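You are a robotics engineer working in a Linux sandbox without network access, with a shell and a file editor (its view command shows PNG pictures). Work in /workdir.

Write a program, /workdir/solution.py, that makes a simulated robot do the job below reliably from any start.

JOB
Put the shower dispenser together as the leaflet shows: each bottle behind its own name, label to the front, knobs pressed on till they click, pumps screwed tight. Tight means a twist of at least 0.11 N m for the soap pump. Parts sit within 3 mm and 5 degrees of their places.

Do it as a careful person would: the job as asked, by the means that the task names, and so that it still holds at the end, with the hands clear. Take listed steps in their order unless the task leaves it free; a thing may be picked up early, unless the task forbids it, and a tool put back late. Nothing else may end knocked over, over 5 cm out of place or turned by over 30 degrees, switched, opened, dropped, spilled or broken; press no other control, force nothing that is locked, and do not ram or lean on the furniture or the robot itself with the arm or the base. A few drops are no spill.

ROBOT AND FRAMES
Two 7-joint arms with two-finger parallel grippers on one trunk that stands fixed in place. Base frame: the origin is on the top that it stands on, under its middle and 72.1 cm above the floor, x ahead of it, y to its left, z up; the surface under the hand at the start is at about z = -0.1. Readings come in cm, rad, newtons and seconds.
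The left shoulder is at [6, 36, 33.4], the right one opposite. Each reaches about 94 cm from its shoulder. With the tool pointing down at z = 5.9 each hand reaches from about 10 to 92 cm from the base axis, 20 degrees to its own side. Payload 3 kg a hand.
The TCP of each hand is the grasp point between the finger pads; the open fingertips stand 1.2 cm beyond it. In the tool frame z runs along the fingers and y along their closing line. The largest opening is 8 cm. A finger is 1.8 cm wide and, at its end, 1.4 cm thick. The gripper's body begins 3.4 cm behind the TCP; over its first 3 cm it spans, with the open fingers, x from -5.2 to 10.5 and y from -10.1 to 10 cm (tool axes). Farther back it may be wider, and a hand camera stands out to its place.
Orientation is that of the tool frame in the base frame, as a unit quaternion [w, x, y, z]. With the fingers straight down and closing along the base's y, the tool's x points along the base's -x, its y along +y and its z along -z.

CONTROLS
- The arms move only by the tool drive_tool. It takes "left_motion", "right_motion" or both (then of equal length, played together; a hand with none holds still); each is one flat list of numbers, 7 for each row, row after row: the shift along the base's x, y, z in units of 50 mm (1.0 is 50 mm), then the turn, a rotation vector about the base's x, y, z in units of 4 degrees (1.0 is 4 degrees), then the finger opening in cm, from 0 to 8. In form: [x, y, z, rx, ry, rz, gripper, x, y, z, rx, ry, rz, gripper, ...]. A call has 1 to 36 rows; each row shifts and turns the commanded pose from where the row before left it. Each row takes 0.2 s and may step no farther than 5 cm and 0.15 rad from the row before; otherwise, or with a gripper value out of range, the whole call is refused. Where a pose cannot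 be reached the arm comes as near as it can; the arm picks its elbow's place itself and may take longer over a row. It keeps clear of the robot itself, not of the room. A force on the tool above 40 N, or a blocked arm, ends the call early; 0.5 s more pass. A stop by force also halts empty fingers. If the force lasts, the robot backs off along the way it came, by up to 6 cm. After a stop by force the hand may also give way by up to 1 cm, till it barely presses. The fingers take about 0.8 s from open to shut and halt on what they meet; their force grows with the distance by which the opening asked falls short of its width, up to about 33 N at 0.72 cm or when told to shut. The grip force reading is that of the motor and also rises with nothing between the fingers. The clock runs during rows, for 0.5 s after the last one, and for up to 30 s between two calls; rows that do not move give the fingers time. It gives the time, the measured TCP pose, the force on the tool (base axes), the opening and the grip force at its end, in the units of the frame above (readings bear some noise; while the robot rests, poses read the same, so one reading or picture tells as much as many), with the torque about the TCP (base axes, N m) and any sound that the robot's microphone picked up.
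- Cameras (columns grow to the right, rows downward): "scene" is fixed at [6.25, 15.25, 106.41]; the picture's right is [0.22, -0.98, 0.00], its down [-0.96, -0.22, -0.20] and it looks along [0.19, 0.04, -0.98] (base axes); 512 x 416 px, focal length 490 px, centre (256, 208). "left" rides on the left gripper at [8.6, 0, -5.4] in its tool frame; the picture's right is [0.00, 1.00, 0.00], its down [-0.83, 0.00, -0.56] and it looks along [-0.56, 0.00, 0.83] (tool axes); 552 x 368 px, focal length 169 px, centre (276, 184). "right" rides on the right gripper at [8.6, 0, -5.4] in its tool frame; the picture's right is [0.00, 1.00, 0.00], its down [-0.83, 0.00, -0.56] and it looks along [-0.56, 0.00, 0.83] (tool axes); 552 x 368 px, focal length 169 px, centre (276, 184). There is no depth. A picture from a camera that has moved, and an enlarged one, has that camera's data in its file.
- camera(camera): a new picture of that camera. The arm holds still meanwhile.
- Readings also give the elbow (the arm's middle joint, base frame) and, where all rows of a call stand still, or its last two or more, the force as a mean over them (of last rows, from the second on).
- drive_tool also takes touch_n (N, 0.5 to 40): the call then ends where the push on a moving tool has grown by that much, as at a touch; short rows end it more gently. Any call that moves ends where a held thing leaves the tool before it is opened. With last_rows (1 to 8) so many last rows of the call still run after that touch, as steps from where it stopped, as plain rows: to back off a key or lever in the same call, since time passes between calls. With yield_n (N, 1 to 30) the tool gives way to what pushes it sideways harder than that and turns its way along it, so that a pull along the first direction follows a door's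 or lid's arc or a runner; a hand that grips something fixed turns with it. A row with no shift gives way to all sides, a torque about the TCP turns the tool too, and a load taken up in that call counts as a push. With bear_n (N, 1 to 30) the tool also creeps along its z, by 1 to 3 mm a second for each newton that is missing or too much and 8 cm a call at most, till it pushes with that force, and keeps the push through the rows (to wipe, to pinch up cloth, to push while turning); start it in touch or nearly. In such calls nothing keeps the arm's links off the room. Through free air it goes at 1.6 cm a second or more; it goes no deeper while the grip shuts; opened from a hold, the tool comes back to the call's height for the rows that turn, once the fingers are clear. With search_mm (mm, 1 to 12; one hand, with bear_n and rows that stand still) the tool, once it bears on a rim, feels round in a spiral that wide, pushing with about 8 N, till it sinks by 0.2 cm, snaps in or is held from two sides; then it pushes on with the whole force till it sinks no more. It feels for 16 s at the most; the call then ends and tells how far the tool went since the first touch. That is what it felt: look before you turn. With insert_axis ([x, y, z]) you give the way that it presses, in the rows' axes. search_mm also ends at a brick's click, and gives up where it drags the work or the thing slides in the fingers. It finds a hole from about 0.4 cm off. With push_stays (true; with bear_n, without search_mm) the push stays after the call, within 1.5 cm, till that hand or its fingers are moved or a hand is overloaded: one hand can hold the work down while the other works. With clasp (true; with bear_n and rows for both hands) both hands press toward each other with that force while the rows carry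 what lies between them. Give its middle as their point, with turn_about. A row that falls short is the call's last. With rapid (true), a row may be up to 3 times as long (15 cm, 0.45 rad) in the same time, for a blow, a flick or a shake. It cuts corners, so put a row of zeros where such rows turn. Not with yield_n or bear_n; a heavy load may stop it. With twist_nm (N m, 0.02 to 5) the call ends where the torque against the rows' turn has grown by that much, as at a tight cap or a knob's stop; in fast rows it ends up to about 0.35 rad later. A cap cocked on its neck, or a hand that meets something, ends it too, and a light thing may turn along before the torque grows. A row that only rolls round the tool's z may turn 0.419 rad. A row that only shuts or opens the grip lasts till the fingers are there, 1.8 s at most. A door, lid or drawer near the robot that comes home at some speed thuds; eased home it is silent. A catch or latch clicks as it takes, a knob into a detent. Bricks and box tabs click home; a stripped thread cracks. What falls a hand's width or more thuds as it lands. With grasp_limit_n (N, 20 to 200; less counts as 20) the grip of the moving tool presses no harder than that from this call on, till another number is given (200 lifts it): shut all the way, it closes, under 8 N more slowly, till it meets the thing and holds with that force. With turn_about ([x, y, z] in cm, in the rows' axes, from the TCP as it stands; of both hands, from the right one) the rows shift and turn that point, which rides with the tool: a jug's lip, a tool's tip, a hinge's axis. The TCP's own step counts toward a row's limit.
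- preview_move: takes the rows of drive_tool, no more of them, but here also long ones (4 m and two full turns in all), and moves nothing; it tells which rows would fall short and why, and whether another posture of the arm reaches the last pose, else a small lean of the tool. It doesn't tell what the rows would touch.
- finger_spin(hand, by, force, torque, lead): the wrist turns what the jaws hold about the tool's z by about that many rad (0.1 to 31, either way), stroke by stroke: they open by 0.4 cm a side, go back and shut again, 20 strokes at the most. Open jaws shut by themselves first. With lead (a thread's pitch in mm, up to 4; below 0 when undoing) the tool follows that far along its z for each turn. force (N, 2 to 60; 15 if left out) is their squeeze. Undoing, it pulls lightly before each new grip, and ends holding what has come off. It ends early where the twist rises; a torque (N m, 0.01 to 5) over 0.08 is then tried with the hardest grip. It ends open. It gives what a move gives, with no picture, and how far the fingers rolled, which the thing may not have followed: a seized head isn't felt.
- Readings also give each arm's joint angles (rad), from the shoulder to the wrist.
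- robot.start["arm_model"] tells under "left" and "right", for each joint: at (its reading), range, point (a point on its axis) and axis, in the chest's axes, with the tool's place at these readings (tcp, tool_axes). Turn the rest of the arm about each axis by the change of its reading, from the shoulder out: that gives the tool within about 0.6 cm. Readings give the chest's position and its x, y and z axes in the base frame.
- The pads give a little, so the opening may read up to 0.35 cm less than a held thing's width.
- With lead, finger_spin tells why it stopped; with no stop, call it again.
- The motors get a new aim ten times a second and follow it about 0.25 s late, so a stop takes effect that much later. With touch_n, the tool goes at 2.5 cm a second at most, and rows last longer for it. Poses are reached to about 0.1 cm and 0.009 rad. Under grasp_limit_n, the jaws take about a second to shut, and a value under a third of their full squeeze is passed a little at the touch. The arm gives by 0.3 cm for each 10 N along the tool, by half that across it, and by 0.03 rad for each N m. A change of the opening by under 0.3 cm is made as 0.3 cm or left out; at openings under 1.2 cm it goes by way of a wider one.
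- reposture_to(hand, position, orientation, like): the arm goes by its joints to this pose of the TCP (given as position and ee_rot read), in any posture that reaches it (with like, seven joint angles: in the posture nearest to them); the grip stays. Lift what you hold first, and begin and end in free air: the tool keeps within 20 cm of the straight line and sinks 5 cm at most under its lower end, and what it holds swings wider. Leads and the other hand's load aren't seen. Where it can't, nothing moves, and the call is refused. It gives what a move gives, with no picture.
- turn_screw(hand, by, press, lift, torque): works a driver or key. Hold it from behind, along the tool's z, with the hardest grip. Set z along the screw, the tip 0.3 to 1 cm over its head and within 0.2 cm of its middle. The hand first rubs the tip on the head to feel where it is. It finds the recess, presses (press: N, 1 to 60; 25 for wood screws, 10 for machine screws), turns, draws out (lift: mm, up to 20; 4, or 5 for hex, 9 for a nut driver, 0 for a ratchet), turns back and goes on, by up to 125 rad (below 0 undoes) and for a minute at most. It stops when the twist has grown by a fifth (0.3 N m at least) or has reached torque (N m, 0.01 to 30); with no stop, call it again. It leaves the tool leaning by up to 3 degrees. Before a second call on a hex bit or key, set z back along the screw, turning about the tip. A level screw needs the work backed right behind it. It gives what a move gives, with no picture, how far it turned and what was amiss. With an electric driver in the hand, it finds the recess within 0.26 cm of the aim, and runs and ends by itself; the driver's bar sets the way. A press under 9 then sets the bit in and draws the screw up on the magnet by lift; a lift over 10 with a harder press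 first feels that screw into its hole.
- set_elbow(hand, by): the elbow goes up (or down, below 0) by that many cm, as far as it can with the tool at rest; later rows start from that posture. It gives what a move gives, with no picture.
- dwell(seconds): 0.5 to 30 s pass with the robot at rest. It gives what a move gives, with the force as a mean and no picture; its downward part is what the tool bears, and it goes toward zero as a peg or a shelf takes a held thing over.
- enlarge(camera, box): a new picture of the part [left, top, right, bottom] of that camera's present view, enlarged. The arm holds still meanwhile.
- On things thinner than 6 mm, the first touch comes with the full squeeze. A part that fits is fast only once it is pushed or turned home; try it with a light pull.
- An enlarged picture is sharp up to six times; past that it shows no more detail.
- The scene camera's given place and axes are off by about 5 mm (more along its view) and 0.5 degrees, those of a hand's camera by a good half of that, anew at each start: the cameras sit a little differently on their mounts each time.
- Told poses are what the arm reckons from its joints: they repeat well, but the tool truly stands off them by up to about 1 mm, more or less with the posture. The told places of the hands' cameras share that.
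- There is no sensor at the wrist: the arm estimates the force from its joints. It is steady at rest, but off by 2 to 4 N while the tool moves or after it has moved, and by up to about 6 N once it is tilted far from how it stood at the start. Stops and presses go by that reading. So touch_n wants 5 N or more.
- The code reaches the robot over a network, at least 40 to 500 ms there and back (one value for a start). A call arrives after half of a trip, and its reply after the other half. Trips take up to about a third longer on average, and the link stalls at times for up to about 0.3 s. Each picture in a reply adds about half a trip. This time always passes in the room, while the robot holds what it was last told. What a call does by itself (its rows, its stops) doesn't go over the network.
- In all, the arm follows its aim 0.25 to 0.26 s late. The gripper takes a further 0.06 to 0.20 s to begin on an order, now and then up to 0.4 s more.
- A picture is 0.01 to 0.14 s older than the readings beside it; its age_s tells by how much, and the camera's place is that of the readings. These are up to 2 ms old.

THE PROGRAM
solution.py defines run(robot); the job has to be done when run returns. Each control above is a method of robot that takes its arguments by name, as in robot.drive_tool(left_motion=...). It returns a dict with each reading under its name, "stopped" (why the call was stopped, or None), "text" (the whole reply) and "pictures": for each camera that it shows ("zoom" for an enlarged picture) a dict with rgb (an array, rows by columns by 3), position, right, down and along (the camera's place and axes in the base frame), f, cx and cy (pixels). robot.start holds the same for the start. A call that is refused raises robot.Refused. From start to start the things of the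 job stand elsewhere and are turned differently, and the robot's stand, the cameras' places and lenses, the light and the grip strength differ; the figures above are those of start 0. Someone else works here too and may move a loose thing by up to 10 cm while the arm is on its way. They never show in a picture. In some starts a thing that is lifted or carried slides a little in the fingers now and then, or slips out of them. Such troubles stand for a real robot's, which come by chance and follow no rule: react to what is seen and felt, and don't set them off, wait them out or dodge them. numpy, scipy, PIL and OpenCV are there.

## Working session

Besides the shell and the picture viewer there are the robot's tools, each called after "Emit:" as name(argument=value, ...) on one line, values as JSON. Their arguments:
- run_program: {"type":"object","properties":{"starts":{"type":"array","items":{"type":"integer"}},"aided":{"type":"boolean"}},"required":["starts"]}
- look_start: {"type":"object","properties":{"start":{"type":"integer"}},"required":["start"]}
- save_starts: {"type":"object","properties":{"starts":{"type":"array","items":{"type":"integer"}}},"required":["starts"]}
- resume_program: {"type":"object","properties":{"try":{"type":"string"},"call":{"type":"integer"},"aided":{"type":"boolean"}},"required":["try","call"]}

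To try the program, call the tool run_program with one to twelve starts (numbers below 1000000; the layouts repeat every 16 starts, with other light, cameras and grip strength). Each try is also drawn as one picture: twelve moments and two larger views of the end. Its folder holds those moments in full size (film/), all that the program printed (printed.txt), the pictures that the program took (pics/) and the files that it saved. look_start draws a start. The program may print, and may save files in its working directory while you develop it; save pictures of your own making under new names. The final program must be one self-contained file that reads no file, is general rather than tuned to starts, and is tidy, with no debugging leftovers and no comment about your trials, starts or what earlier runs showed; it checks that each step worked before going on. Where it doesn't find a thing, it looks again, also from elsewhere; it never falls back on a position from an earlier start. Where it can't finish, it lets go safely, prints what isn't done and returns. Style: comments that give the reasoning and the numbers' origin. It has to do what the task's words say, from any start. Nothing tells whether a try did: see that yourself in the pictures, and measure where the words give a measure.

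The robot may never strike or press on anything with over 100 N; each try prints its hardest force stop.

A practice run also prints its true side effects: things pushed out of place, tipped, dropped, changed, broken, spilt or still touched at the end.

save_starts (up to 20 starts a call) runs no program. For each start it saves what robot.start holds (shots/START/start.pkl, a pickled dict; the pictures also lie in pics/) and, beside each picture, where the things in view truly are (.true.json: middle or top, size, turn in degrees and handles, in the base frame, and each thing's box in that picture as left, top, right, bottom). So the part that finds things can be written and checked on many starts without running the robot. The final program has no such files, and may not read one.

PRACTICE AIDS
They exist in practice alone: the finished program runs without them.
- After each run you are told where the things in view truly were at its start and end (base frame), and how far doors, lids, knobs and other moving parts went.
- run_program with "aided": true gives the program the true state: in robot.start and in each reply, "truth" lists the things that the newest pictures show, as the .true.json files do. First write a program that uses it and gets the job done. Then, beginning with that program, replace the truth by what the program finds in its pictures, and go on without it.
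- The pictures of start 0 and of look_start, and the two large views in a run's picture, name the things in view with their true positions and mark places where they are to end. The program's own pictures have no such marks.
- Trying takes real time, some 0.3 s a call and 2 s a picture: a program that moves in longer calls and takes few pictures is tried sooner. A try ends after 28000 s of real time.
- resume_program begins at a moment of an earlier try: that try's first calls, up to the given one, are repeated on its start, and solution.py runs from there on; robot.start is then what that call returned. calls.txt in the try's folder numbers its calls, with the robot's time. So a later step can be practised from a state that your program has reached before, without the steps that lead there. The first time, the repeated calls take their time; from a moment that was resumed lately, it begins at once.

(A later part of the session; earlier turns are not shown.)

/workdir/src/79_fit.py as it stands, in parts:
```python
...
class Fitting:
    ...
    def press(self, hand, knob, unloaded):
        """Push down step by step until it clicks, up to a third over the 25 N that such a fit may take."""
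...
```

Emit:
run_program(starts=[100,101,102,103,104,105,106,107,108,109,110,111], aided=true)

```text
start 100: the program ran to its end; ended at 941 s after 550 calls; force stops 0; side effects: none; picture: runs/039_start100/film.png
truly, at the start (base frame, cm): dispenser caddy middle [39.7, -20.9, 5.8], turned -63.0 degrees; drip dish middle [21.3, -45.5, 0.5], turned -73.0 degrees; shampoo bottle middle [31.1, 10.2, 5.7], turned -77.0 degrees; conditioner bottle middle [19.7, 11.1, 5.7], turned -118.0 degrees; body wash bottle middle [22.7, -3.3, 5.7], turned -79.0 degrees; locking bar middle [44.3, 10.0, 1.1], turned -96.0 degrees; lock knob middle [23.1, -30.2, 0.8], turned -125.0 degrees; lock knob middle [29.9, -47.1, 0.8], turned -107.0 degrees; soap pump middle [39.5, -40.5, 7.0], turned -95.0 degrees; soap pump middle [38.8, -47.5, 7.0], turned -95.0 degrees; soap pump middle [38.2, -54.5, 7.0], turned -95.0 degrees; leaflet middle [63.5, -32.3, 13.0], turned -95.0 degrees
truly, at the end (base frame, cm): dispenser caddy middle [39.7, -20.9, 5.8], turned -63.0 degrees; drip dish middle [37.2, -22.1, 1.3], turned 117.0 degrees; shampoo bottle middle [38.7, -13.8, 6.5], turned -65.0 degrees; conditioner bottle middle [41.8, -19.9, 6.5], turned -65.0 degrees; body wash bottle middle [44.8, -25.9, 6.5], turned -65.0 degrees; locking bar middle [41.7, -19.9, 10.0], turned 117.0 degrees; lock knob middle [46.6, -29.5, 11.4], turned -12.0 degrees; lock knob middle [36.9, -10.2, 11.4], turned -141.0 degrees; soap pump middle [37.8, -14.2, 8.5], turned -65.0 degrees; soap pump middle [43.9, -26.4, 8.5], turned -65.0 degrees; soap pump middle [40.8, -20.3, 8.5], turned -65.0 degrees; leaflet middle [63.5, -32.3, 13.0], turned -95.0 degrees
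The dispenser is put together.

start 101: the program ran to its end; ended at 1136 s after 604 calls; force stops 0; side effects: none; picture: runs/039_start101/film.png
truly, at the start (base frame, cm): dispenser caddy middle [29.7, -21.5, 5.4], turned -74.0 degrees; drip dish middle [20.1, -53.7, 0.2], turned -96.0 degrees; shampoo bottle middle [14.5, -3.4, 5.4], turned -66.0 degrees; conditioner bottle middle [20.9, 10.4, 5.4], turned -86.0 degrees; body wash bottle middle [15.5, -12.6, 5.4], turned -84.0 degrees; locking bar middle [37.3, 5.4, 0.7], turned -93.0 degrees; lock knob middle [31.0, -39.0, 0.4], turned -97.0 degrees; lock knob middle [14.9, -46.6, 0.4], turned -87.0 degrees; soap pump middle [34.7, -44.5, 6.7], turned -93.0 degrees; soap pump middle [34.3, -51.5, 6.7], turned -93.0 degrees; soap pump middle [34.0, -58.5, 6.7], turned -93.0 degrees; leaflet middle [52.8, -14.6, 12.7], turned -92.0 degrees
truly, at the end (base frame, cm): dispenser caddy middle [29.5, -21.5, 5.4], turned -75.0 degrees; drip dish middle [26.8, -22.3, 1.0], turned 105.0 degrees; shampoo bottle middle [29.9, -14.3, 6.2], turned -76.0 degrees; conditioner bottle middle [31.7, -20.9, 6.2], turned -76.0 degrees; body wash bottle middle [33.5, -27.4, 6.2], turned -76.0 degrees; locking bar middle [31.7, -20.8, 9.6], turned 105.0 degrees; lock knob middle [34.6, -31.3, 11.2], turned 69.0 degrees; lock knob middle [28.8, -10.5, 11.1], turned 16.0 degrees; soap pump middle [30.7, -21.1, 8.2], turned -77.0 degrees; soap pump middle [28.9, -14.6, 8.2], turned -77.0 degrees; soap pump middle [32.5, -27.7, 8.2], turned -76.0 degrees; leaflet middle [52.8, -14.6, 12.7], turned -92.0 degrees
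The dispenser is put together.

start 102: the program ran to its end; ended at 1152 s after 567 calls; force stops 0; side effects: none; picture: runs/039_start102/film.png
truly, at the start (base frame, cm): dispenser caddy middle [36.9, -14.2, 5.3], turned -105.0 degrees; drip dish middle [24.1, -42.4, 0.0], turned -68.0 degrees; shampoo bottle middle [17.1, 12.4, 5.2], turned -72.0 degrees; conditioner bottle middle [31.4, 14.9, 5.2], turned -136.0 degrees; body wash bottle middle [19.5, 1.8, 5.2], turned -119.0 degrees; locking bar middle [39.6, 14.7, 0.6], turned -90.0 degrees; lock knob middle [34.0, -33.8, 0.3], turned -70.0 degrees; lock knob middle [33.2, -40.7, 0.3], turned -122.0 degrees; soap pump middle [39.9, -35.3, 6.5], turned -90.0 degrees; soap pump middle [39.9, -42.3, 6.5], turned -90.0 degrees; soap pump middle [40.0, -49.3, 6.5], turned -90.0 degrees; leaflet middle [60.9, -15.6, 12.5], turned -81.0 degrees
truly, at the end (base frame, cm): dispenser caddy middle [36.9, -14.3, 5.3], turned -105.0 degrees; drip dish middle [34.1, -13.6, 0.8], turned 75.0 degrees; shampoo bottle middle [40.8, -8.2, 6.0], turned -106.0 degrees; conditioner bottle middle [39.1, -14.8, 6.0], turned -106.0 degrees; body wash bottle middle [37.3, -21.4, 6.0], turned -106.0 degrees; locking bar middle [39.1, -14.8, 9.5], turned -104.0 degrees; lock knob middle [36.3, -25.3, 10.9], turned -88.0 degrees; lock knob middle [41.8, -4.4, 10.9], turned -53.0 degrees; soap pump middle [39.8, -8.0, 8.0], turned -105.0 degrees; soap pump middle [38.1, -14.6, 8.0], turned -106.0 degrees; soap pump middle [36.4, -21.1, 8.0], turned -107.0 degrees; leaflet middle [60.9, -15.6, 12.5], turned -81.0 degrees
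The dispenser is put together.

start 103: the program ran to its end; ended at 1342 s after 679 calls; force stops 0; side effects: none; picture: runs/039_start103/film.png
truly, at the start (base frame, cm): dispenser caddy middle [33.5, -24.8, 6.0], turned -98.0 degrees; drip dish middle [17.9, -46.3, 0.7], turned -94.0 degrees; shampoo bottle middle [18.1, 6.4, 5.9], turned -72.0 degrees; conditioner bottle middle [14.1, 15.3, 5.9], turned -76.0 degrees; body wash bottle middle [13.9, -10.7, 5.9], turned -60.0 degrees; locking bar middle [36.3, 6.3, 1.3], turned -92.0 degrees; lock knob middle [28.1, -43.2, 1.0], turned -92.0 degrees; lock knob middle [24.5, -52.4, 1.0], turned -115.0 degrees; soap pump middle [34.6, -43.7, 7.2], turned -92.0 degrees; soap pump middle [34.4, -50.7, 7.2], turned -92.0 degrees; soap pump middle [34.2, -57.7, 7.2], turned -92.0 degrees; leaflet middle [58.3, -19.9, 13.2], turned -97.0 degrees
truly, at the end (base frame, cm): dispenser caddy middle [33.5, -24.8, 6.0], turned -98.0 degrees; drip dish middle [30.7, -24.4, 1.5], turned 82.0 degrees; shampoo bottle middle [36.7, -18.4, 6.7], turned -100.0 degrees; conditioner bottle middle [35.7, -25.1, 6.7], turned -100.0 degrees; body wash bottle middle [34.8, -31.8, 6.7], turned -99.0 degrees; locking bar middle [35.7, -25.1, 10.2], turned -98.0 degrees; lock knob middle [34.2, -35.8, 11.6], turned 20.0 degrees; lock knob middle [37.3, -14.4, 11.6], turned 7.0 degrees; soap pump middle [35.7, -18.2, 8.7], turned -100.0 degrees; soap pump middle [34.7, -24.9, 8.7], turned -99.0 degrees; soap pump middle [33.8, -31.6, 8.7], turned -102.0 degrees; leaflet middle [58.3, -19.9, 13.2], turned -97.0 degrees
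first knob: the first knob slipped out of the fingers
first knob: the first knob has slid in the fingers, so its way is planned anew
first knob: the first knob slipped out of the fingers
The dispenser is put together.

start 104: the program ran to its end; ended at 1033 s after 598 calls; force stops 0; side effects: none; picture: runs/039_start104/film.png
truly, at the start (base frame, cm): dispenser caddy middle [40.2, -17.0, 5.9], turned -62.0 degrees; drip dish middle [25.0, -39.6, 0.7], turned -99.0 degrees; shampoo bottle middle [14.1, 10.0, 5.9], turned -45.0 degrees; conditioner bottle middle [28.1, 12.0, 5.9], turned -112.0 degrees; body wash bottle middle [20.8, -5.3, 5.9], turned -48.0 degrees; locking bar middle [37.4, 12.0, 1.2], turned -86.0 degrees; lock knob middle [33.9, -34.9, 0.9], turned -89.0 degrees; lock knob middle [32.4, -46.9, 0.9], turned -60.0 degrees; soap pump middle [40.9, -37.9, 7.2], turned -86.0 degrees; soap pump middle [41.4, -44.9, 7.2], turned -86.0 degrees; soap pump middle [41.8, -51.9, 7.2], turned -86.0 degrees; leaflet middle [61.7, -17.3, 13.2], turned -86.0 degrees
truly, at the end (base frame, cm): dispenser caddy middle [40.2, -17.0, 5.9], turned -62.0 degrees; drip dish middle [37.7, -18.2, 1.5], turned 118.0 degrees; shampoo bottle middle [39.0, -9.9, 6.7], turned -64.0 degrees; conditioner bottle middle [42.2, -15.9, 6.7], turned -64.0 degrees; body wash bottle middle [45.4, -21.9, 6.7], turned -64.0 degrees; locking bar middle [42.2, -16.0, 10.2], turned -62.0 degrees; lock knob middle [47.3, -25.4, 11.6], turned -119.0 degrees; lock knob middle [37.2, -6.4, 11.6], turned 88.0 degrees; soap pump middle [38.1, -10.3, 8.7], turned -64.0 degrees; soap pump middle [41.3, -16.3, 8.7], turned -65.0 degrees; soap pump middle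 [44.5, -22.4, 8.7], turned -64.0 degrees; leaflet middle [61.7, -17.3, 13.2], turned -86.0 degrees
drip dish: the drip dish slipped out of the fingers
The dispenser is put together.

start 105: the program ran to its end; ended at 1622 s after 745 calls; force stops 0; side effects: none; picture: runs/039_start105/film.png
truly, at the start (base frame, cm): dispenser caddy middle [26.9, -14.1, 5.1], turned -53.0 degrees; drip dish middle [33.3, -41.6, -0.1], turned -73.0 degrees; shampoo bottle middle [6.1, 9.6, 5.1], turned -8.0 degrees; conditioner bottle middle [-3.8, 19.7, 5.1], turned -77.0 degrees; body wash bottle middle [5.6, -10.1, 5.1], turned -34.0 degrees; locking bar middle [12.8, 15.5, 0.4], turned -42.0 degrees; lock knob middle [42.9, -26.8, 0.1], turned -42.0 degrees; lock knob middle [43.8, -34.7, 0.1], turned -44.0 degrees; soap pump middle [46.3, -21.3, 6.4], turned -47.0 degrees; soap pump middle [51.0, -26.5, 6.4], turned -47.0 degrees; soap pump middle [55.8, -31.6, 6.4], turned -47.0 degrees; leaflet middle [44.0, 5.2, 12.4], turned -50.0 degrees
truly, at the end (base frame, cm): dispenser caddy middle [26.9, -14.1, 5.1], turned -53.0 degrees; drip dish middle [24.7, -15.8, 0.7], turned -53.0 degrees; shampoo bottle middle [24.6, -7.3, 5.9], turned -54.0 degrees; conditioner bottle middle [28.7, -12.7, 5.9], turned -54.0 degrees; body wash bottle middle [32.8, -18.1, 5.9], turned -54.0 degrees; locking bar middle [28.7, -12.7, 9.4], turned 128.0 degrees; lock knob middle [22.2, -4.1, 10.8], turned 145.0 degrees; lock knob middle [35.2, -21.3, 10.8], turned -68.0 degrees; soap pump middle [32.0, -18.7, 7.9], turned -54.0 degrees; soap pump middle [27.9, -13.3, 7.9], turned -55.0 degrees; soap pump middle [23.8, -7.9, 7.9], turned -55.0 degrees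; leaflet middle [44.0, 5.2, 12.4], turned -50.0 degrees
shampoo bottle: the shampoo bottle slipped out of the fingers
The dispenser is put together.

start 106: the program ran to its end; ended at 971 s after 576 calls; force stops 0; side effects: none; picture: runs/039_start106/film.png
truly, at the start (base frame, cm): dispenser caddy middle [39.2, -21.3, 5.3], turned -67.0 degrees; drip dish middle [17.7, -44.0, 0.0], turned -101.0 degrees; shampoo bottle middle [19.3, 9.8, 5.2], turned -54.0 degrees; conditioner bottle middle [34.0, 10.6, 5.2], turned -116.0 degrees; body wash bottle middle [22.4, -10.3, 5.2], turned -109.0 degrees; locking bar middle [42.4, 10.1, 0.6], turned -95.0 degrees; lock knob middle [32.0, -37.0, 0.3], turned -69.0 degrees; lock knob middle [28.5, -45.1, 0.3], turned -115.0 degrees; soap pump middle [37.3, -40.4, 6.5], turned -96.0 degrees; soap pump middle [36.6, -47.3, 6.5], turned -96.0 degrees; soap pump middle [35.9, -54.3, 6.5], turned -96.0 degrees; leaflet middle [61.9, -19.2, 12.5], turned -96.0 degrees
truly, at the end (base frame, cm): dispenser caddy middle [39.2, -21.3, 5.3], turned -67.0 degrees; drip dish middle [36.7, -22.5, 0.8], turned -66.0 degrees; shampoo bottle middle [38.5, -14.2, 6.0], turned -68.0 degrees; conditioner bottle middle [41.2, -20.4, 6.0], turned -67.0 degrees; body wash bottle middle [44.0, -26.6, 6.0], turned -68.0 degrees; locking bar middle [41.2, -20.5, 9.5], turned -67.0 degrees; lock knob middle [36.9, -10.5, 10.9], turned -79.0 degrees; lock knob middle [45.5, -30.3, 10.9], turned 176.0 degrees; soap pump middle [43.0, -27.0, 8.0], turned -68.0 degrees; soap pump middle [37.6, -14.5, 8.0], turned -68.0 degrees; soap pump middle [40.3, -20.8, 8.0], turned -67.0 degrees; leaflet middle [61.9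, -19.2, 12.5], turned -96.0 degrees
second knob: stopped in row 2 (right hand): the arm was blocked (arm near the robot's body); the commanded pose is now the measure
The dispenser is put together.

start 107: the program ran to its end; ended at 994 s after 586 calls; force stops 0; side effects: none; picture: runs/039_start107/film.png
truly, at the start (base frame, cm): dispenser caddy middle [35.6, -16.7, 5.9], turned -96.0 degrees; drip dish middle [18.8, -31.8, 0.7], turned -110.0 degrees; shampoo bottle middle [20.5, -1.0, 5.9], turned -90.0 degrees; conditioner bottle middle [34.8, 9.1, 5.9], turned -86.0 degrees; body wash bottle middle [28.0, 1.5, 5.9], turned -79.0 degrees; locking bar middle [43.1, 9.4, 1.2], turned -93.0 degrees; lock knob middle [28.3, -39.8, 0.9], turned -87.0 degrees; lock knob middle [26.5, -48.6, 0.9], turned -60.0 degrees; soap pump middle [40.8, -40.6, 7.2], turned -93.0 degrees; soap pump middle [40.4, -47.6, 7.2], turned -93.0 degrees; soap pump middle [40.1, -54.6, 7.2], turned -93.0 degrees; leaflet middle [56.0, -23.5, 13.2], turned -93.0 degrees
truly, at the end (base frame, cm): dispenser caddy middle [35.6, -16.7, 5.9], turned -96.0 degrees; drip dish middle [32.9, -16.4, 1.5], turned 84.0 degrees; shampoo bottle middle [38.6, -10.2, 6.7], turned -98.0 degrees; conditioner bottle middle [37.8, -17.0, 6.7], turned -98.0 degrees; body wash bottle middle [37.1, -23.7, 6.7], turned -97.0 degrees; locking bar middle [37.8, -17.0, 10.2], turned -96.0 degrees; lock knob middle [36.7, -27.7, 11.6], turned -66.0 degrees; lock knob middle [39.0, -6.2, 11.6], turned 12.0 degrees; soap pump middle [37.6, -10.1, 8.7], turned -98.0 degrees; soap pump middle [36.8, -16.8, 8.7], turned -98.0 degrees; soap pump middle [36.1, -23.6, 8.7],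 turned -97.0 degrees; leaflet middle [56.0, -23.5, 13.2], turned -93.0 degrees
drip dish: the dish did not go down into its place
The dispenser is put together.

start 108: the program ran to its end; ended at 1065 s after 607 calls; force stops 0; side effects: none; picture: runs/039_start108/film.png
truly, at the start (base frame, cm): dispenser caddy middle [38.9, -13.1, 5.1], turned -110.0 degrees; drip dish middle [19.8, -33.3, -0.2], turned -58.0 degrees; shampoo bottle middle [18.7, 4.0, 5.0], turned -109.0 degrees; conditioner bottle middle [35.6, 21.9, 5.0], turned -112.0 degrees; body wash bottle middle [29.0, 9.6, 5.0], turned -81.0 degrees; locking bar middle [43.1, 14.1, 0.4], turned -87.0 degrees; lock knob middle [29.3, -32.0, 0.1], turned -92.0 degrees; lock knob middle [23.5, -45.7, 0.1], turned -107.0 degrees; soap pump middle [42.8, -36.4, 6.3], turned -90.0 degrees; soap pump middle [42.8, -43.4, 6.3], turned -90.0 degrees; soap pump middle [42.9, -50.4, 6.3], turned -90.0 degrees; leaflet middle [66.3, -13.4, 12.3], turned -87.0 degrees
truly, at the end (base frame, cm): dispenser caddy middle [38.9, -13.1, 5.1], turned -110.0 degrees; drip dish middle [36.2, -12.2, 0.6], turned 70.0 degrees; shampoo bottle middle [43.3, -7.5, 5.8], turned -111.0 degrees; conditioner bottle middle [41.0, -13.8, 5.8], turned -111.0 degrees; body wash bottle middle [38.7, -20.3, 5.8], turned -111.0 degrees; locking bar middle [41.0, -13.9, 9.3], turned -110.0 degrees; lock knob middle [37.3, -24.0, 10.7], turned -115.0 degrees; lock knob middle [44.7, -3.7, 10.7], turned -34.0 degrees; soap pump middle [40.0, -13.5, 7.8], turned -111.0 degrees; soap pump middle [42.4, -7.1, 7.8], turned -112.0 degrees; soap pump middle [37.8, -19.9, 7.8], turned -111.0 degrees; leaflet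 middle [66.3, -13.4, 12.3], turned -87.0 degrees
conditioner bottle: the conditioner bottle slipped out of the fingers
first knob: stopped in row 1 (left hand): the arm was blocked (arm near the other arm); the commanded pose is now the measured one
The dispenser is put together.

start 109: the program ran to its end; ended at 1098 s after 610 calls; force stops 0; side effects: none; picture: runs/039_start109/film.png
truly, at the start (base frame, cm): dispenser caddy middle [32.2, -19.0, 5.2], turned -80.0 degrees; drip dish middle [21.5, -50.3, 0.0], turned -104.0 degrees; shampoo bottle middle [27.9, 7.9, 5.2], turned -99.0 degrees; conditioner bottle middle [15.4, 7.2, 5.2], turned -127.0 degrees; body wash bottle middle [17.2, -11.4, 5.2], turned -60.0 degrees; locking bar middle [37.3, 8.7, 0.5], turned -92.0 degrees; lock knob middle [32.3, -35.0, 0.2], turned -100.0 degrees; lock knob middle [28.6, -39.1, 0.2], turned -105.0 degrees; soap pump middle [40.5, -41.4, 6.5], turned -87.0 degrees; soap pump middle [40.9, -48.4, 6.5], turned -87.0 degrees; soap pump middle [41.3, -55.4, 6.5], turned -87.0 degrees; leaflet middle [62.1, -29.9, 12.5], turned -81.0 degrees
truly, at the end (base frame, cm): dispenser caddy middle [32.2, -19.0, 5.2], turned -80.0 degrees; drip dish middle [29.4, -19.5, 0.8], turned -79.0 degrees; shampoo bottle middle [33.2, -11.9, 6.0], turned -81.0 degrees; conditioner bottle middle [34.4, -18.6, 6.0], turned -81.0 degrees; body wash bottle middle [35.6, -25.3, 6.0], turned -81.0 degrees; locking bar middle [34.4, -18.7, 9.5], turned -80.0 degrees; lock knob middle [32.5, -8.0, 10.9], turned -154.0 degrees; lock knob middle [36.3, -29.2, 10.9], turned -102.0 degrees; soap pump middle [32.2, -12.1, 8.0], turned -81.0 degrees; soap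 pump middle [33.4, -18.8, 8.0], turned -81.0 degrees; soap pump middle [34.6, -25.5, 8.0], turned -81.0 degrees; leaflet middle [62.1, -29.9, 12.5], turned -81.0 degrees
drip dish: the drip dish is not where it was
The dispenser is put together.

start 110: the program ran to its end; ended at 1071 s after 571 calls; force stops 0; side effects: none; picture: runs/039_start110/film.png
truly, at the start (base frame, cm): dispenser caddy middle [30.4, -16.5, 5.9], turned -78.0 degrees; drip dish middle [24.1, -45.7, 0.6], turned -69.0 degrees; shampoo bottle middle [12.2, 6.1, 5.8], turned -87.0 degrees; conditioner bottle middle [24.3, 13.7, 5.8], turned -66.0 degrees; body wash bottle middle [13.9, -4.0, 5.8], turned -85.0 degrees; locking bar middle [37.1, 14.1, 1.2], turned -80.0 degrees; lock knob middle [30.3, -32.2, 0.9], turned -77.0 degrees; lock knob middle [34.7, -49.1, 0.9], turned -88.0 degrees; soap pump middle [41.5, -36.6, 7.1], turned -85.0 degrees; soap pump middle [42.2, -43.6, 7.1], turned -85.0 degrees; soap pump middle [42.8, -50.6, 7.1], turned -85.0 degrees; leaflet middle [60.3, -3.1, 13.1], turned -90.0 degrees
truly, at the end (base frame, cm): dispenser caddy middle [30.4, -16.5, 5.9], turned -78.0 degrees; drip dish middle [27.6, -17.1, 1.4], turned 102.0 degrees; shampoo bottle middle [31.2, -9.4, 6.6], turned -80.0 degrees; conditioner bottle middle [32.6, -16.1, 6.6], turned -80.0 degrees; body wash bottle middle [33.9, -22.7, 6.6], turned -80.0 degrees; locking bar middle [32.5, -16.2, 10.1], turned -78.0 degrees; lock knob middle [34.8, -26.7, 11.5], turned -126.0 degrees; lock knob middle [30.3, -5.5, 11.5], turned 45.0 degrees; soap pump middle [30.2, -9.6, 8.6], turned -80.0 degrees; soap pump middle [31.6, -16.3, 8.6], turned -79.0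 degrees; soap pump middle [33.0, -22.9, 8.6], turned -81.0 degrees; leaflet middle [60.3, -3.1, 13.1], turned -90.0 degrees
drip dish: the right hand fell short of its goal
drip dish: the right hand fell short of its goal
The dispenser is put together.

start 111: the program ran to its end; ended at 1258 s after 708 calls; force stops 0; side effects: none; picture: runs/039_start111/film.png
truly, at the start (base frame, cm): dispenser caddy middle [42.8, -18.6, 5.4], turned -58.0 degrees; drip dish middle [23.1, -40.3, 0.1], turned -88.0 degrees; shampoo bottle middle [13.4, -1.0, 5.3], turned -42.0 degrees; conditioner bottle middle [21.4, 11.2, 5.3], turned -82.0 degrees; body wash bottle middle [17.6, -14.1, 5.3], turned -54.0 degrees; locking bar middle [39.0, 8.3, 0.7], turned -84.0 degrees; lock knob middle [35.7, -43.6, 0.4], turned -74.0 degrees; lock knob middle [39.5, -53.0, 0.4], turned -96.0 degrees; soap pump middle [44.4, -41.4, 6.6], turned -84.0 degrees; soap pump middle [45.2, -48.4, 6.6], turned -84.0 degrees; soap pump middle [45.9, -55.4, 6.6], turned -84.0 degrees; leaflet middle [66.3, -21.1, 12.6], turned -83.0 degrees
truly, at the end (base frame, cm): dispenser caddy middle [42.8, -18.6, 5.4], turned -58.0 degrees; drip dish middle [40.5, -20.2, 0.9], turned 122.0 degrees; shampoo bottle middle [41.1, -11.7, 6.1], turned -60.0 degrees; conditioner bottle middle [44.7, -17.4, 6.1], turned -60.0 degrees; body wash bottle middle [48.3, -23.2, 6.1], turned -60.0 degrees; locking bar middle [44.7, -17.5, 9.6], turned -58.0 degrees; lock knob middle [39.0, -8.3, 11.0], turned 25.0 degrees; lock knob middle [50.4, -26.6, 11.0], turned 26.0 degrees; soap pump middle [47.5, -23.7, 8.1], turned -60.0 degrees; soap pump middle [43.9, -17.9, 8.1], turned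 -60.0 degrees; soap pump middle [40.3, -12.2, 8.1], turned -59.0 degrees; leaflet middle [66.3, -21.1, 12.6], turned -83.0 degrees
drip dish: the drip dish is not where it was
drip dish: the drip dish slipped out of the fingers
conditioner bottle: the conditioner bottle slipped out of the fingers
The dispenser is put together.
```

```bash
cd /workdir && cat > dev/chk.sh <<'EOF'
#!/bin/bash
# contact summary of runs
for r in "$@"; do echo "$r: leant $(grep -c 'leant on' $r/trace.txt) max $(grep -o 'up to [0-9]* N' $r/trace.txt | sort -k3 -n | tail -1) $(grep -o 'hardest press[^|]*' $r/trace.txt | tail -1 | cut -d: -f2) refused $(grep -c REFUSED $r/trace.txt) posture $(grep -c POSTURE $r/log.txt) felt $(grep -c FELT $r/log.txt) beside $(grep -c BESIDE $r/log.txt) heard $(grep -o 'heard: [a-z ,]*' $r/trace.txt | sort | uniq -c | tr -s ' \n' ' ' | sed 's/heard: //g') $(grep cpu $r/log.txt | cut -c1-7)"; done
EOF
chmod +x dev/chk.sh; dev/chk.sh runs/039*; grep -v "trial\|label\|legs" runs/039_start101/log.txt | awk '/checkpoint 5 /{f=1} /checkpoint 7 /{f=0} f' | cut -c1-150; grep -h "TRUTH.*\(knob\|caddy\)" runs/039_start101/trace.txt
```

```text
runs/039_start100: leant 0 max   refused 2 posture 0 felt 1 beside 0 heard  2 snap  cpu 63.
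runs/039_start101: leant 0 max   refused 1 posture 0 felt 1 beside 0 heard  1 pop 2 snap  cpu 72.
runs/039_start102: leant 0 max   refused 1 posture 0 felt 0 beside 0 heard  2 snap  cpu 64.
runs/039_start103: leant 0 max   refused 2 posture 1 felt 1 beside 0 heard  1 snap 1 snap 2 thud  cpu 87.
runs/039_start104: leant 0 max   refused 0 posture 0 felt 0 beside 0 heard  2 snap  cpu 63.
runs/039_start105: leant 0 max   refused 34 posture 0 felt 1 beside 0 heard  2 snap  cpu 173
runs/039_start106: leant 0 max   refused 2 posture 1 felt 1 beside 0 heard  2 snap  cpu 74.
runs/039_start107: leant 0 max   refused 2 posture 0 felt 0 beside 0 heard  2 snap  cpu 68.
runs/039_start108: leant 0 max   refused 4 posture 0 felt 1 beside 0 heard  2 snap  cpu 76.
runs/039_start109: leant 0 max   refused 0 posture 0 felt 0 beside 0 heard  2 snap  cpu 106
runs/039_start110: leant 0 max   refused 4 posture 0 felt 0 beside 0 heard  2 snap  cpu 53.
runs/039_start111: leant 0 max   refused 0 posture 0 felt 0 beside 2 heard  2 snap 1 thud  cpu 95.
checkpoint 5 call 290
take first knob right 5.49 [0.00 0.00 1.50 yaw 130.0 tilt 134.2] [-0.88  0.32  0.    2.91 -0.01  0.71  0.  ]
find first knob 0.84 [14.90 -46.63 -0.46 yaw 2.5 tilt 0.0]
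   width 1.79
   grip [ 0.05 -0.01 -0.02] [ 0.39 -0.72 -0.  ] 0.85
   caddy [0.01 0.12 0.04 yaw 0.0 tilt 0.0] 0.78 [0.01 0.12 0.04 yaw 0.1 tilt 0.0] 0.78
   grip [-0.01 -0.03 -0.02] [ 0.08  0.22 -0.  ] 0.84
   lowered [0.03 0.01 0.28 yaw -0.1 tilt 0.3] [-1.5  0.3  2.8] True
   press [ 28.89 -10.42  11.82] [-0.5 -0.7  4.4] 
   press [ 28.89 -10.42  11.82] [-1.2 -1.3  7.3] 
   press [ 28.89 -10.41  11.81] [-1.8 -2.3 11.1] 
   press [ 28.89 -10.41  11.79] [-2.1 -1.2 17.2] 
   press [ 28.88 -10.43  11.7 ] [-3.  -2.  18.1] heard: snap
   eased [ 28.88 -10.44  11.7 ] [ 0.6  2.3 -1.4] heard: snap
   caddy [0.06 -0.04 0.03 yaw 0.1 tilt 0.0] 0.74 [0.06 -0.04 0.03 yaw 0.1 tilt 0.0] 0.74
   seat first knob [0.09 -0.04 0.00 yaw 0.0 tilt 0.0] 0.85 [0.02 0.06 0.15 yaw -0.0 tilt 0.7] 0.83
checkpoint 6 call 331
take second knob left 4.74 [-0.50 -0.05 1.65 yaw 6.0 tilt 162.8] [ 1.27  1.27  0.07  0.87 -0.44  1.   -1.49]
   preview left hand would fall short: row 4, 5, 6, 7, 8 (row 4: the arm would meet the other arm; short by 0.6 cm and 0.052 rad; another posture of t
take second knob right 8.23 [-0.50 -0.05 1.65 yaw 6.0 tilt 162.8] [ 0.4   0.3  -0.37  2.84  2.72  0.3   0.37]
find second knob 0.78 [31.04 -38.97 -0.45 yaw 1.8 tilt 0.0]
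   width 1.79
   grip [ 0.03 -0.04 -0.03] [ 0.02  1.15 -0.  ] 0.84
   caddy [-0.02 -0.07 0.00 yaw -0.0 tilt 0.0] 0.73 [-0.02 -0.07 0.00 yaw -0.1 tilt 0.0] 0.73
   grip [0.02 0.04 0.01] [-0.13  0.08  0.  ] 0.78
   lowered [-0.00 -0.05 0.25 yaw -0.2 tilt 0.0] [-2.1  0.1  0.7] True
   press [ 35.45 -31.26  12.03] [-0.9 -2.  -0.5] 
   press [ 35.45 -31.26  12.02] [-1.1 -2.1  2. ] 
   press [ 35.44 -31.28  12.01] [-3.1  0.8  8. ] 
   press [ 35.44 -31.29  12.  ] [-4.   1.4 11.5] 
   press [ 35.44 -31.29  12.  ] [-2.5  0.  13.7] 
   press [ 35.38 -31.28  11.89] [-2.9 -0.3 16.4] heard: snap
   eased [ 35.38 -31.28  11.9 ] [2.2 0.2 0.7] heard: snap
   caddy [0.03 0.02 -0.02 yaw -0.0 tilt 0.0] 0.74 [0.03 0.02 -0.02 yaw -0.0 tilt 0.0] 0.74
   seat second knob [-0.01 -0.10 0.00 yaw 0.0 tilt 0.0] 0.77 [0.06 0.09 0.22 yaw -0.0 tilt 1.2] 0.78
   TRUTH dispenser caddy [29.7, -21.5, 5.4] -74.0 0
   TRUTH lock knob [31.0, -39.0, 0.4] -97.0 0
   TRUTH lock knob [14.9, -46.6, 0.4] -87.0 0
   TRUTH lock knob [16.3, -57.8, 20.0] -67.0 25
   TRUTH lock knob [28.8, -10.5, 21.6] 18.0 1
   TRUTH lock knob [28.8, -38.0, 19.0] -102.0 4
   TRUTH lock knob [39.6, -38.7, 21.9] -74.0 23
   TRUTH lock knob [36.9, -22.5, 15.7] 39.0 5
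   TRUTH lock knob [35.0, -31.2, 23.6] 69.0 1
   TRUTH lock knob [35.0, -31.2, 13.3] 69.0 0
```

```bash
cd /workdir && for s in 106 108 110 107; do echo == $s; grep -v "trial\|label\|press\|turned" runs/039_start$s/log.txt | grep -B6 -A3 "blocked\|fell short\|did not go" | cut -c1-200; for n in $(grep -A1 "blocked\|fell short" runs/039_start$s/log.txt | grep TROUBLE | awk '{print $4}'); do grep "^$((n-1)) \|^$n " runs/039_start$s/trace.txt | cut -c1-420; done; done
```

```text
== 106
   FELT [-0.09 0.09 0.27 yaw 0.2 tilt 1.0]
   eased [ 36.9  -10.42  11.5 ] [ 0.5 -0.7  5. ] heard: snap
   caddy [-0.03 0.04 0.01 yaw 0.0 tilt 0.0] 0.7 [-0.03 0.04 0.01 yaw -0.0 tilt 0.0] 0.7
   seat first knob [0.05 0.04 0.00 yaw -0.0 tilt 0.0] 0.78 [-0.07 0.06 0.13 yaw -0.0 tilt 0.2] 0.72
checkpoint 6 call 311
take second knob right 3.51 [0.00 0.00 1.50 yaw 170.0 tilt 180.0] [-1.28  0.39  0.48  2.85 -1.88  0.19  1.19]
second knob: stopped in row 2 (right hand): the arm was blocked (arm near the robot's body); the commanded pose is now the measured one
TROUBLE at call 318
checkpoint t318 call 318
take second knob right 3.54 [0.00 0.00 1.50 yaw 160.0 tilt 180.0] [-0.74  0.36  0.02  2.78 -2.05  0.01  1.64]
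317 524.5 drive_tool {'right_motion': ([-7.51, 1.51, -13.44, 10.07, -11.92, 8.66], 7, 3.3), 'touch_n': 12.0} -> [21.46, -59.17, 6.72] F [0.6, 1.0, -0.7] M [-0.23, 0.09, 0.05] w 3.25 0.0 
318 526.6 drive_tool {'right_motion': ([7.02, 14.0, -3.44, 7.76, -17.96, -3.54], 7, 3.3), 'touch_n': 12.0} -> [22.44, -57.14, 6.25] F [1.7, 2.3, 1.6] M [-0.26, 0.03, 0.06] w 3.25 0.0 stopped in row 2 (right hand): the arm was blocked (arm near the robot's body); the commanded pose is now the measured one
== 108
   grip [-0.02  0.01 -0.  ] [0.1  0.06 0.06] 0.8
   lowered [-0.06 -0.03 -0.02 yaw 0.1 tilt 0.1] [1.9 0.6 1.9] True
   caddy [-0.10 -0.07 -0.07 yaw 0.1 tilt 0.0] 0.74 [-0.10 -0.07 -0.07 yaw 0.1 tilt 0.0] 0.74
   seat locking bar [-0.01 0.00 -0.01 yaw -0.1 tilt 0.0] 0.84 [-0.01 -0.02 -0.03 yaw 0.1 tilt 0.4] 0.85
checkpoint 5 call 299
take first knob left 0.14 [0.00 0.00 1.50 yaw 80.0 tilt 180.0] [ 1.24  0.99  0.    1.41 -0.    0.75 -0.44]
first knob: stopped in row 1 (left hand): the arm was blocked (arm near the other arm); the commanded pose is now the measured one
TROUBLE at call 307
checkpoint t307 call 307
take first knob left 0.18 [0.00 0.00 1.50 yaw 10.0 tilt 180.0] [ 1.24  0.99  0.    1.41  0.    0.75 -1.66]
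306 528.4 drive_tool {'left_motion': ([-6.87, -0.27, -2.8, -4.61, 1.71, 0.85], 4, 3.3), 'touch_n': 12.0} -> [29.17, -31.99, 17.91] F [-0.5, 0.4, 0.3] M [0.2, -0.26, -0.07] w 3.23 0.0 
307 529.2 drive_tool {'left_motion': ([0.07, 0.02, -14.8, 0.08, -0.09, 0.19], 7, 3.3), 'touch_n': 12.0} -> [29.2, -31.99, 17.9] F [-0.3, 0.7, 0.7] M [0.16, -0.22, -0.1] w 3.23 0.0 stopped in row 1 (left hand): the arm was blocked (arm near the other arm); the commanded pose is now the measured one
== 110
take drip dish right 5.28 [0.00 -1.85 1.80 yaw -0.0 tilt 154.2] [-0.45  0.2  -0.01  2.94  0.75  0.45 -0.01]
   legs 2 drift [ 0.03  0.   -0.03 -0.    0.01  0.01 -0.01]
find drip dish 0.71 [24.04 -45.70 -0.01 yaw 110.6 tilt 0.0]
   width 0.24
   grip [ 0.02 -0.06 -0.02] [0.23 0.16 0.35] 0.82
   legs 2 drift [-0.04  0.    0.04 -0.   -0.01 -0.   -0.  ] [ 0.69  0.03  0.16  2.89 -0.67  0.6  -0.3 ]
drip dish: the right hand fell short of its goal
TROUBLE at call 63
checkpoint t63 call 63
   legs 2 drift [-0.04  0.    0.04 -0.   -0.01  0.    0.  ] [ 0.86  0.03 -0.01  2.89 -0.66  0.6  -0.3 ]
drip dish: the right hand fell short of its goal
TROUBLE at call 69
checkpoint t69 call 69
   legs 2 drift [-0.04  0.    0.04 -0.   -0.01 -0.01 -0.  ] [ 0.86  0.03 -0.01  2.89 -0.66  0.6  -0.3 ]
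62 122.2 drive_tool {'right_motion': ([0.02, -0.01, -18.29, 0.07, 0.14, 0.43], 8, 0.0), 'touch_n': 12.0} -> [25.74, -17.54, 6.65] F [0.6, 0.8, -0.4] M [0.0, 0.03, 0.13] w 0.24 27.5 
63 124.3 drive_tool {'right_motion': ([-4.33, -3.69, 1.5, 0.0, 0.0, 0.0], 8, 0.0)} -> [22.38, -20.39, 7.76] F [2.8, 1.9, -0.8] M [-0.09, 0.22, -0.56] w 0.24 27.1 right hand out of reach, approached as far as the arm can: row 7 (row 7: joint 4 at its end (1 is at the shoulder); short by 0.6 cm and 0.0 rad)
68 137.4 drive_tool {'right_motion': ([0.03, 0.0, -18.29, 0.0, -0.02, 0.13], 8, 0.0), 'touch_n': 12.0} -> [25.74, -17.51, 6.58] F [2.0, 0.0, 1.1] M [0.02, 0.18, -0.09] w 0.24 27.4 
69 139.7 drive_tool {'right_motion': ([-4.32, -3.69, 1.5, 0.0, 0.0, 0.0], 8, 0.0)} -> [22.24, -20.53, 7.84] F [1.4, 1.0, -0.9] M [0.01, 0.13, -0.04] w 0.24 27.2 right hand out of reach, approached as far as the arm can: row 7 (row 7: joint 4 at its end (1 is at the shoulder); short by 0.4 cm and 0.0 rad)
== 107
   lowered [0.49 -0.09 0.43 yaw 0.0 tilt 0.6] [ 0.5 -0.2 -1. ] True
   felt [0.40 0.00 0.45 yaw -0.1 tilt 0.3] [ 0.  -0.2 -1. ] True [([32.8, -16.9, 1.8], 1, [0.8, 2.7])]
   lowered [0.51 -0.07 0.41 yaw 0.2 tilt 0.5] [-0.3  0.1 -1. ] True
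   felt [0.44 -0.04 0.43 yaw 0.2 tilt 0.4] [-0.5  0.  -0.9] True [([32.8, -16.9, 1.8], 1, [0.8, 2.7])]
   lowered [0.48 -0.09 0.42 yaw 0.2 tilt 0.4] [-0.4  0.2 -0.3] True
   felt [0.44 -0.03 0.41 yaw -0.2 tilt 0.5] [-0.7  0.  -1. ] True [([32.8, -16.9, 1.7], 2, [0.7, 2.7])]
drip dish: the dish did not go down into its place
TROUBLE at call 110
checkpoint t110 call 110
   legs 2 drift [ 0.  0. -0. -0. -0.  0. -0.] [ 1.14  0.52 -0.01  2.1  -0.03  0.52 -0.52]
```

```bash
cd /workdir && grep -n -B6 -A3 "heard: pop" runs/039_start101/trace.txt | cut -c1-330; grep -B2 FELT runs/039*/log.txt | cut -c14-150; for r in runs/039*; do echo $r $(awk '/checkpoint 1 /{exit} /lowered|felt/{printf "%s(%s %s %s) ", substr($1,1,1),$2,$3,$4}' $r/log.txt); done
```

```text
609-556 None enlarge {'camera': 'right', 'box': [218, 80, 491, 262]} -> None F None M None w None None 
610-557 None enlarge {'camera': 'right', 'box': [190, 175, 369, 294]} -> None F None M None w None None 
611-558 1028.2 drive_tool {'right_motion': ([0.04, 0.02, -0.58, 0.08, 0.01, 0.44], 3, 0.0)} -> [33.73, -27.39, 16.6] F [-1.5, -0.1, -0.6] M [0.22, -0.25, 0.16] w 2.2 42.3 
612-559 1029.5 drive_tool {'right_motion': ([0.03, 0.02, -0.02, 0.13, 0.02, -0.02], 3, 0.0)} -> [33.75, -27.29, 16.59] F [-1.5, 0.5, 0.1] M [0.15, -0.37, 0.12] w 2.2 42.2 
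613-560 1030.8 drive_tool {'right_motion': ([0.01, -0.08, -0.01, 0.13, 0.02, -0.02], 3, 0.0)} -> [33.81, -27.43, 16.58] F [-2.5, 0.3, 0.0] M [0.07, -0.39, 0.13] w 2.2 42.0 
614-561 1032.5 drive_tool {'right_motion': ([0.0, 0.0, -2.0, 0.0, 0.0, 0.0], 11, 0.0), 'touch_n': 7.0} -> [33.79, -27.43, 16.13] F [-0.9, 1.0, -0.5] M [-0.01, -0.07, -0.02] w 2.2 41.6 stopped in row 5 (right hand): the force on the tool changed by as much as was asked; the commanded pose now lies on the row's line, as far along 
615:562 1050.6 drive_tool {'right_motion': ([0.0, 0.0, 0.0, 0.0, 0.0, 0.0], 4, 0.0), 'bear_n': 10.0, 'search_mm': 4.0, 'insert_axis': [0.0, 0.0, -1.0]} -> [33.33, -27.46, 15.01] F [4.1, -1.6, 4.8] M [0.07, -0.51, 0.01] w 2.24 42.2 the right tool went since the first touch: [-0.57, -0.06, -0.02] | heard: pop
616-   TRUTH drip dish [26.8, -22.3, 1.0] 105.0 0
617-   TRUTH body wash bottle [33.4, -27.5, 6.2] -74.0 1
618-   TRUTH soap pump [30.7, -21.1, 8.2] -77.0 0
t100/log.txt-   grip [-0.03 -0.03 -0.02] [ 0.15 -0.85 -0.  ] 0.77
t100/log.txt-   lowered [0.01 0.04 1.24 yaw -0.3 tilt 0.5] [ 2.3  0.3 -0.2] True
t100/log.txt:   FELT [0.10 0.06 0.24 yaw 0.3 tilt 0.3]

t101/log.txt-   grip [ 0.04 -0.01 -0.  ] [-0.01  0.15  0.24] 0.8
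t101/log.txt-   lowered [0.07 0.00 1.05 yaw 0.0 tilt 0.2] [-0.9  1.  -0.5] True
t101/log.txt:   FELT [0.01 -0.38 -0.06 yaw -0.9 tilt 1.1]

t103/log.txt-   grip [-0.    0.03 -0.02] [-0.13  0.33  0.24] 0.8
t103/log.txt-   lowered [-0.08 0.06 1.16 yaw 0.2 tilt 0.2] [-0.2 -0.6  1.3] True
t103/log.txt:   FELT [-0.11 0.15 -0.01 yaw 0.2 tilt 0.3]

t105/log.txt-   grip [ 0.   -0.02 -0.01] [-0.01 -0.01  0.  ] 0.86
t105/log.txt-   lowered [0.01 0.02 1.24 yaw -0.1 tilt 0.1] [-0.9  0.9  0.1] True
t105/log.txt:   FELT [-0.02 -0.03 0.25 yaw 0.1 tilt 0.2]

t106/log.txt-   grip [ 0.01 -0.01  0.02] [-0.01 -0.1  -0.  ] 0.84
t106/log.txt-   lowered [0.01 -0.05 1.35 yaw 0.2 tilt 0.5] [-0.4  0.6  0.2] True
t106/log.txt:   FELT [-0.09 0.09 0.27 yaw 0.2 tilt 1.0]

t108/log.txt-   grip [-0.03  0.03 -0.04] [-0.04  0.43 -0.13] 0.78
t108/log.txt-   lowered [-0.01 -0.06 1.05 yaw -0.1 tilt 0.3] [0.4 0.3 0.6] True
t108/log.txt:   FELT [-0.14 -0.18 -0.04 yaw -1.1 tilt 0.8]
runs/039_start100 l([-0.01 0.02 0.02) f([0.32 0.03 0.86) l([0.36 -0.06 0.09) f([0.00 -0.06 0.06) l([0.04 -0.03 -0.08)
runs/039_start101 l([0.03 -0.00 0.04) l([0.05 0.04 0.00) f([-0.37 0.05 0.80) l([-0.32 0.03 0.15) f([0.13 0.04 0.12) l([0.11 0.03 -0.09)
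runs/039_start102 l([0.01 0.09 0.07) f([-0.36 -0.05 0.91) l([-0.41 -0.09 0.21) f([0.06 -0.16 0.25) l([0.05 -0.18 -0.08)
runs/039_start103 l([0.02 -0.06 0.02) l([-0.08 0.01 0.05) f([-0.37 0.02 0.92) l([-0.36 -0.03 0.17) f([0.09 -0.10 0.20) l([0.09 -0.03 -0.11)
runs/039_start104 l([-0.01 0.05 0.01) f([0.38 -0.06 0.79) l([0.42 -0.12 0.08) f([-0.11 -0.12 0.14) l([-0.08 -0.13 -0.13)
runs/039_start105 l([0.01 0.01 0.02) f([0.36 0.07 0.92) l([-0.35 0.02 0.11) f([-0.24 -0.04 0.11) l([0.15 -0.00 -0.12)
runs/039_start106 l([0.03 -0.10 0.03) l([-0.02 0.04 0.06) f([-0.28 -0.02 0.90) l([0.28 0.05 0.22) f([0.09 -0.09 0.18) l([-0.10 0.08 0.01)
runs/039_start107 l([0.03 -0.02 0.02) l([0.03 0.04 0.01) f([0.45 -0.04 0.81) l([0.49 -0.09 0.43) f([0.40 0.00 0.45) l([0.51 -0.07 0.41) f([0.44 -0.04 0.43) l([0.48 -0.09 0.42) f([0.44 -0.03 0.41) l([0.02 -0.05 0.00) f([0.39 -0.06 0.79) l([0.46 -0.08 0.37) f([-0.11 -0.07 0.38) l([-0.06 -0.04 0.12)
runs/039_start108 l([-0.05 -0.03 -0.08) l([-0.00 -0.03 -0.11) f([-0.34 -0.12 0.74) l([-0.40 -0.16 0.21) f([0.15 -0.15 0.25) l([0.06 -0.13 -0.08)
runs/039_start109 l([-0.05 -0.02 -0.01) l([-0.02 0.01 0.06) f([0.36 -0.05 0.92) l([-0.39 0.07 0.27) f([-0.08 -0.10 0.25) l([0.04 0.09 -0.02)
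runs/039_start110 l([0.06 0.02 0.08) f([-0.29 0.01 0.90) l([-0.33 0.00 0.31) f([0.09 -0.07 0.33) l([0.02 -0.09 0.10)
runs/039_start111 l([-0.00 -0.02 -0.07) l([-0.00 0.01 0.06) f([-0.31 0.02 0.92) l([0.27 0.07 0.16) f([0.08 -0.06 0.15) l([-0.08 0.09 -0.12)
```

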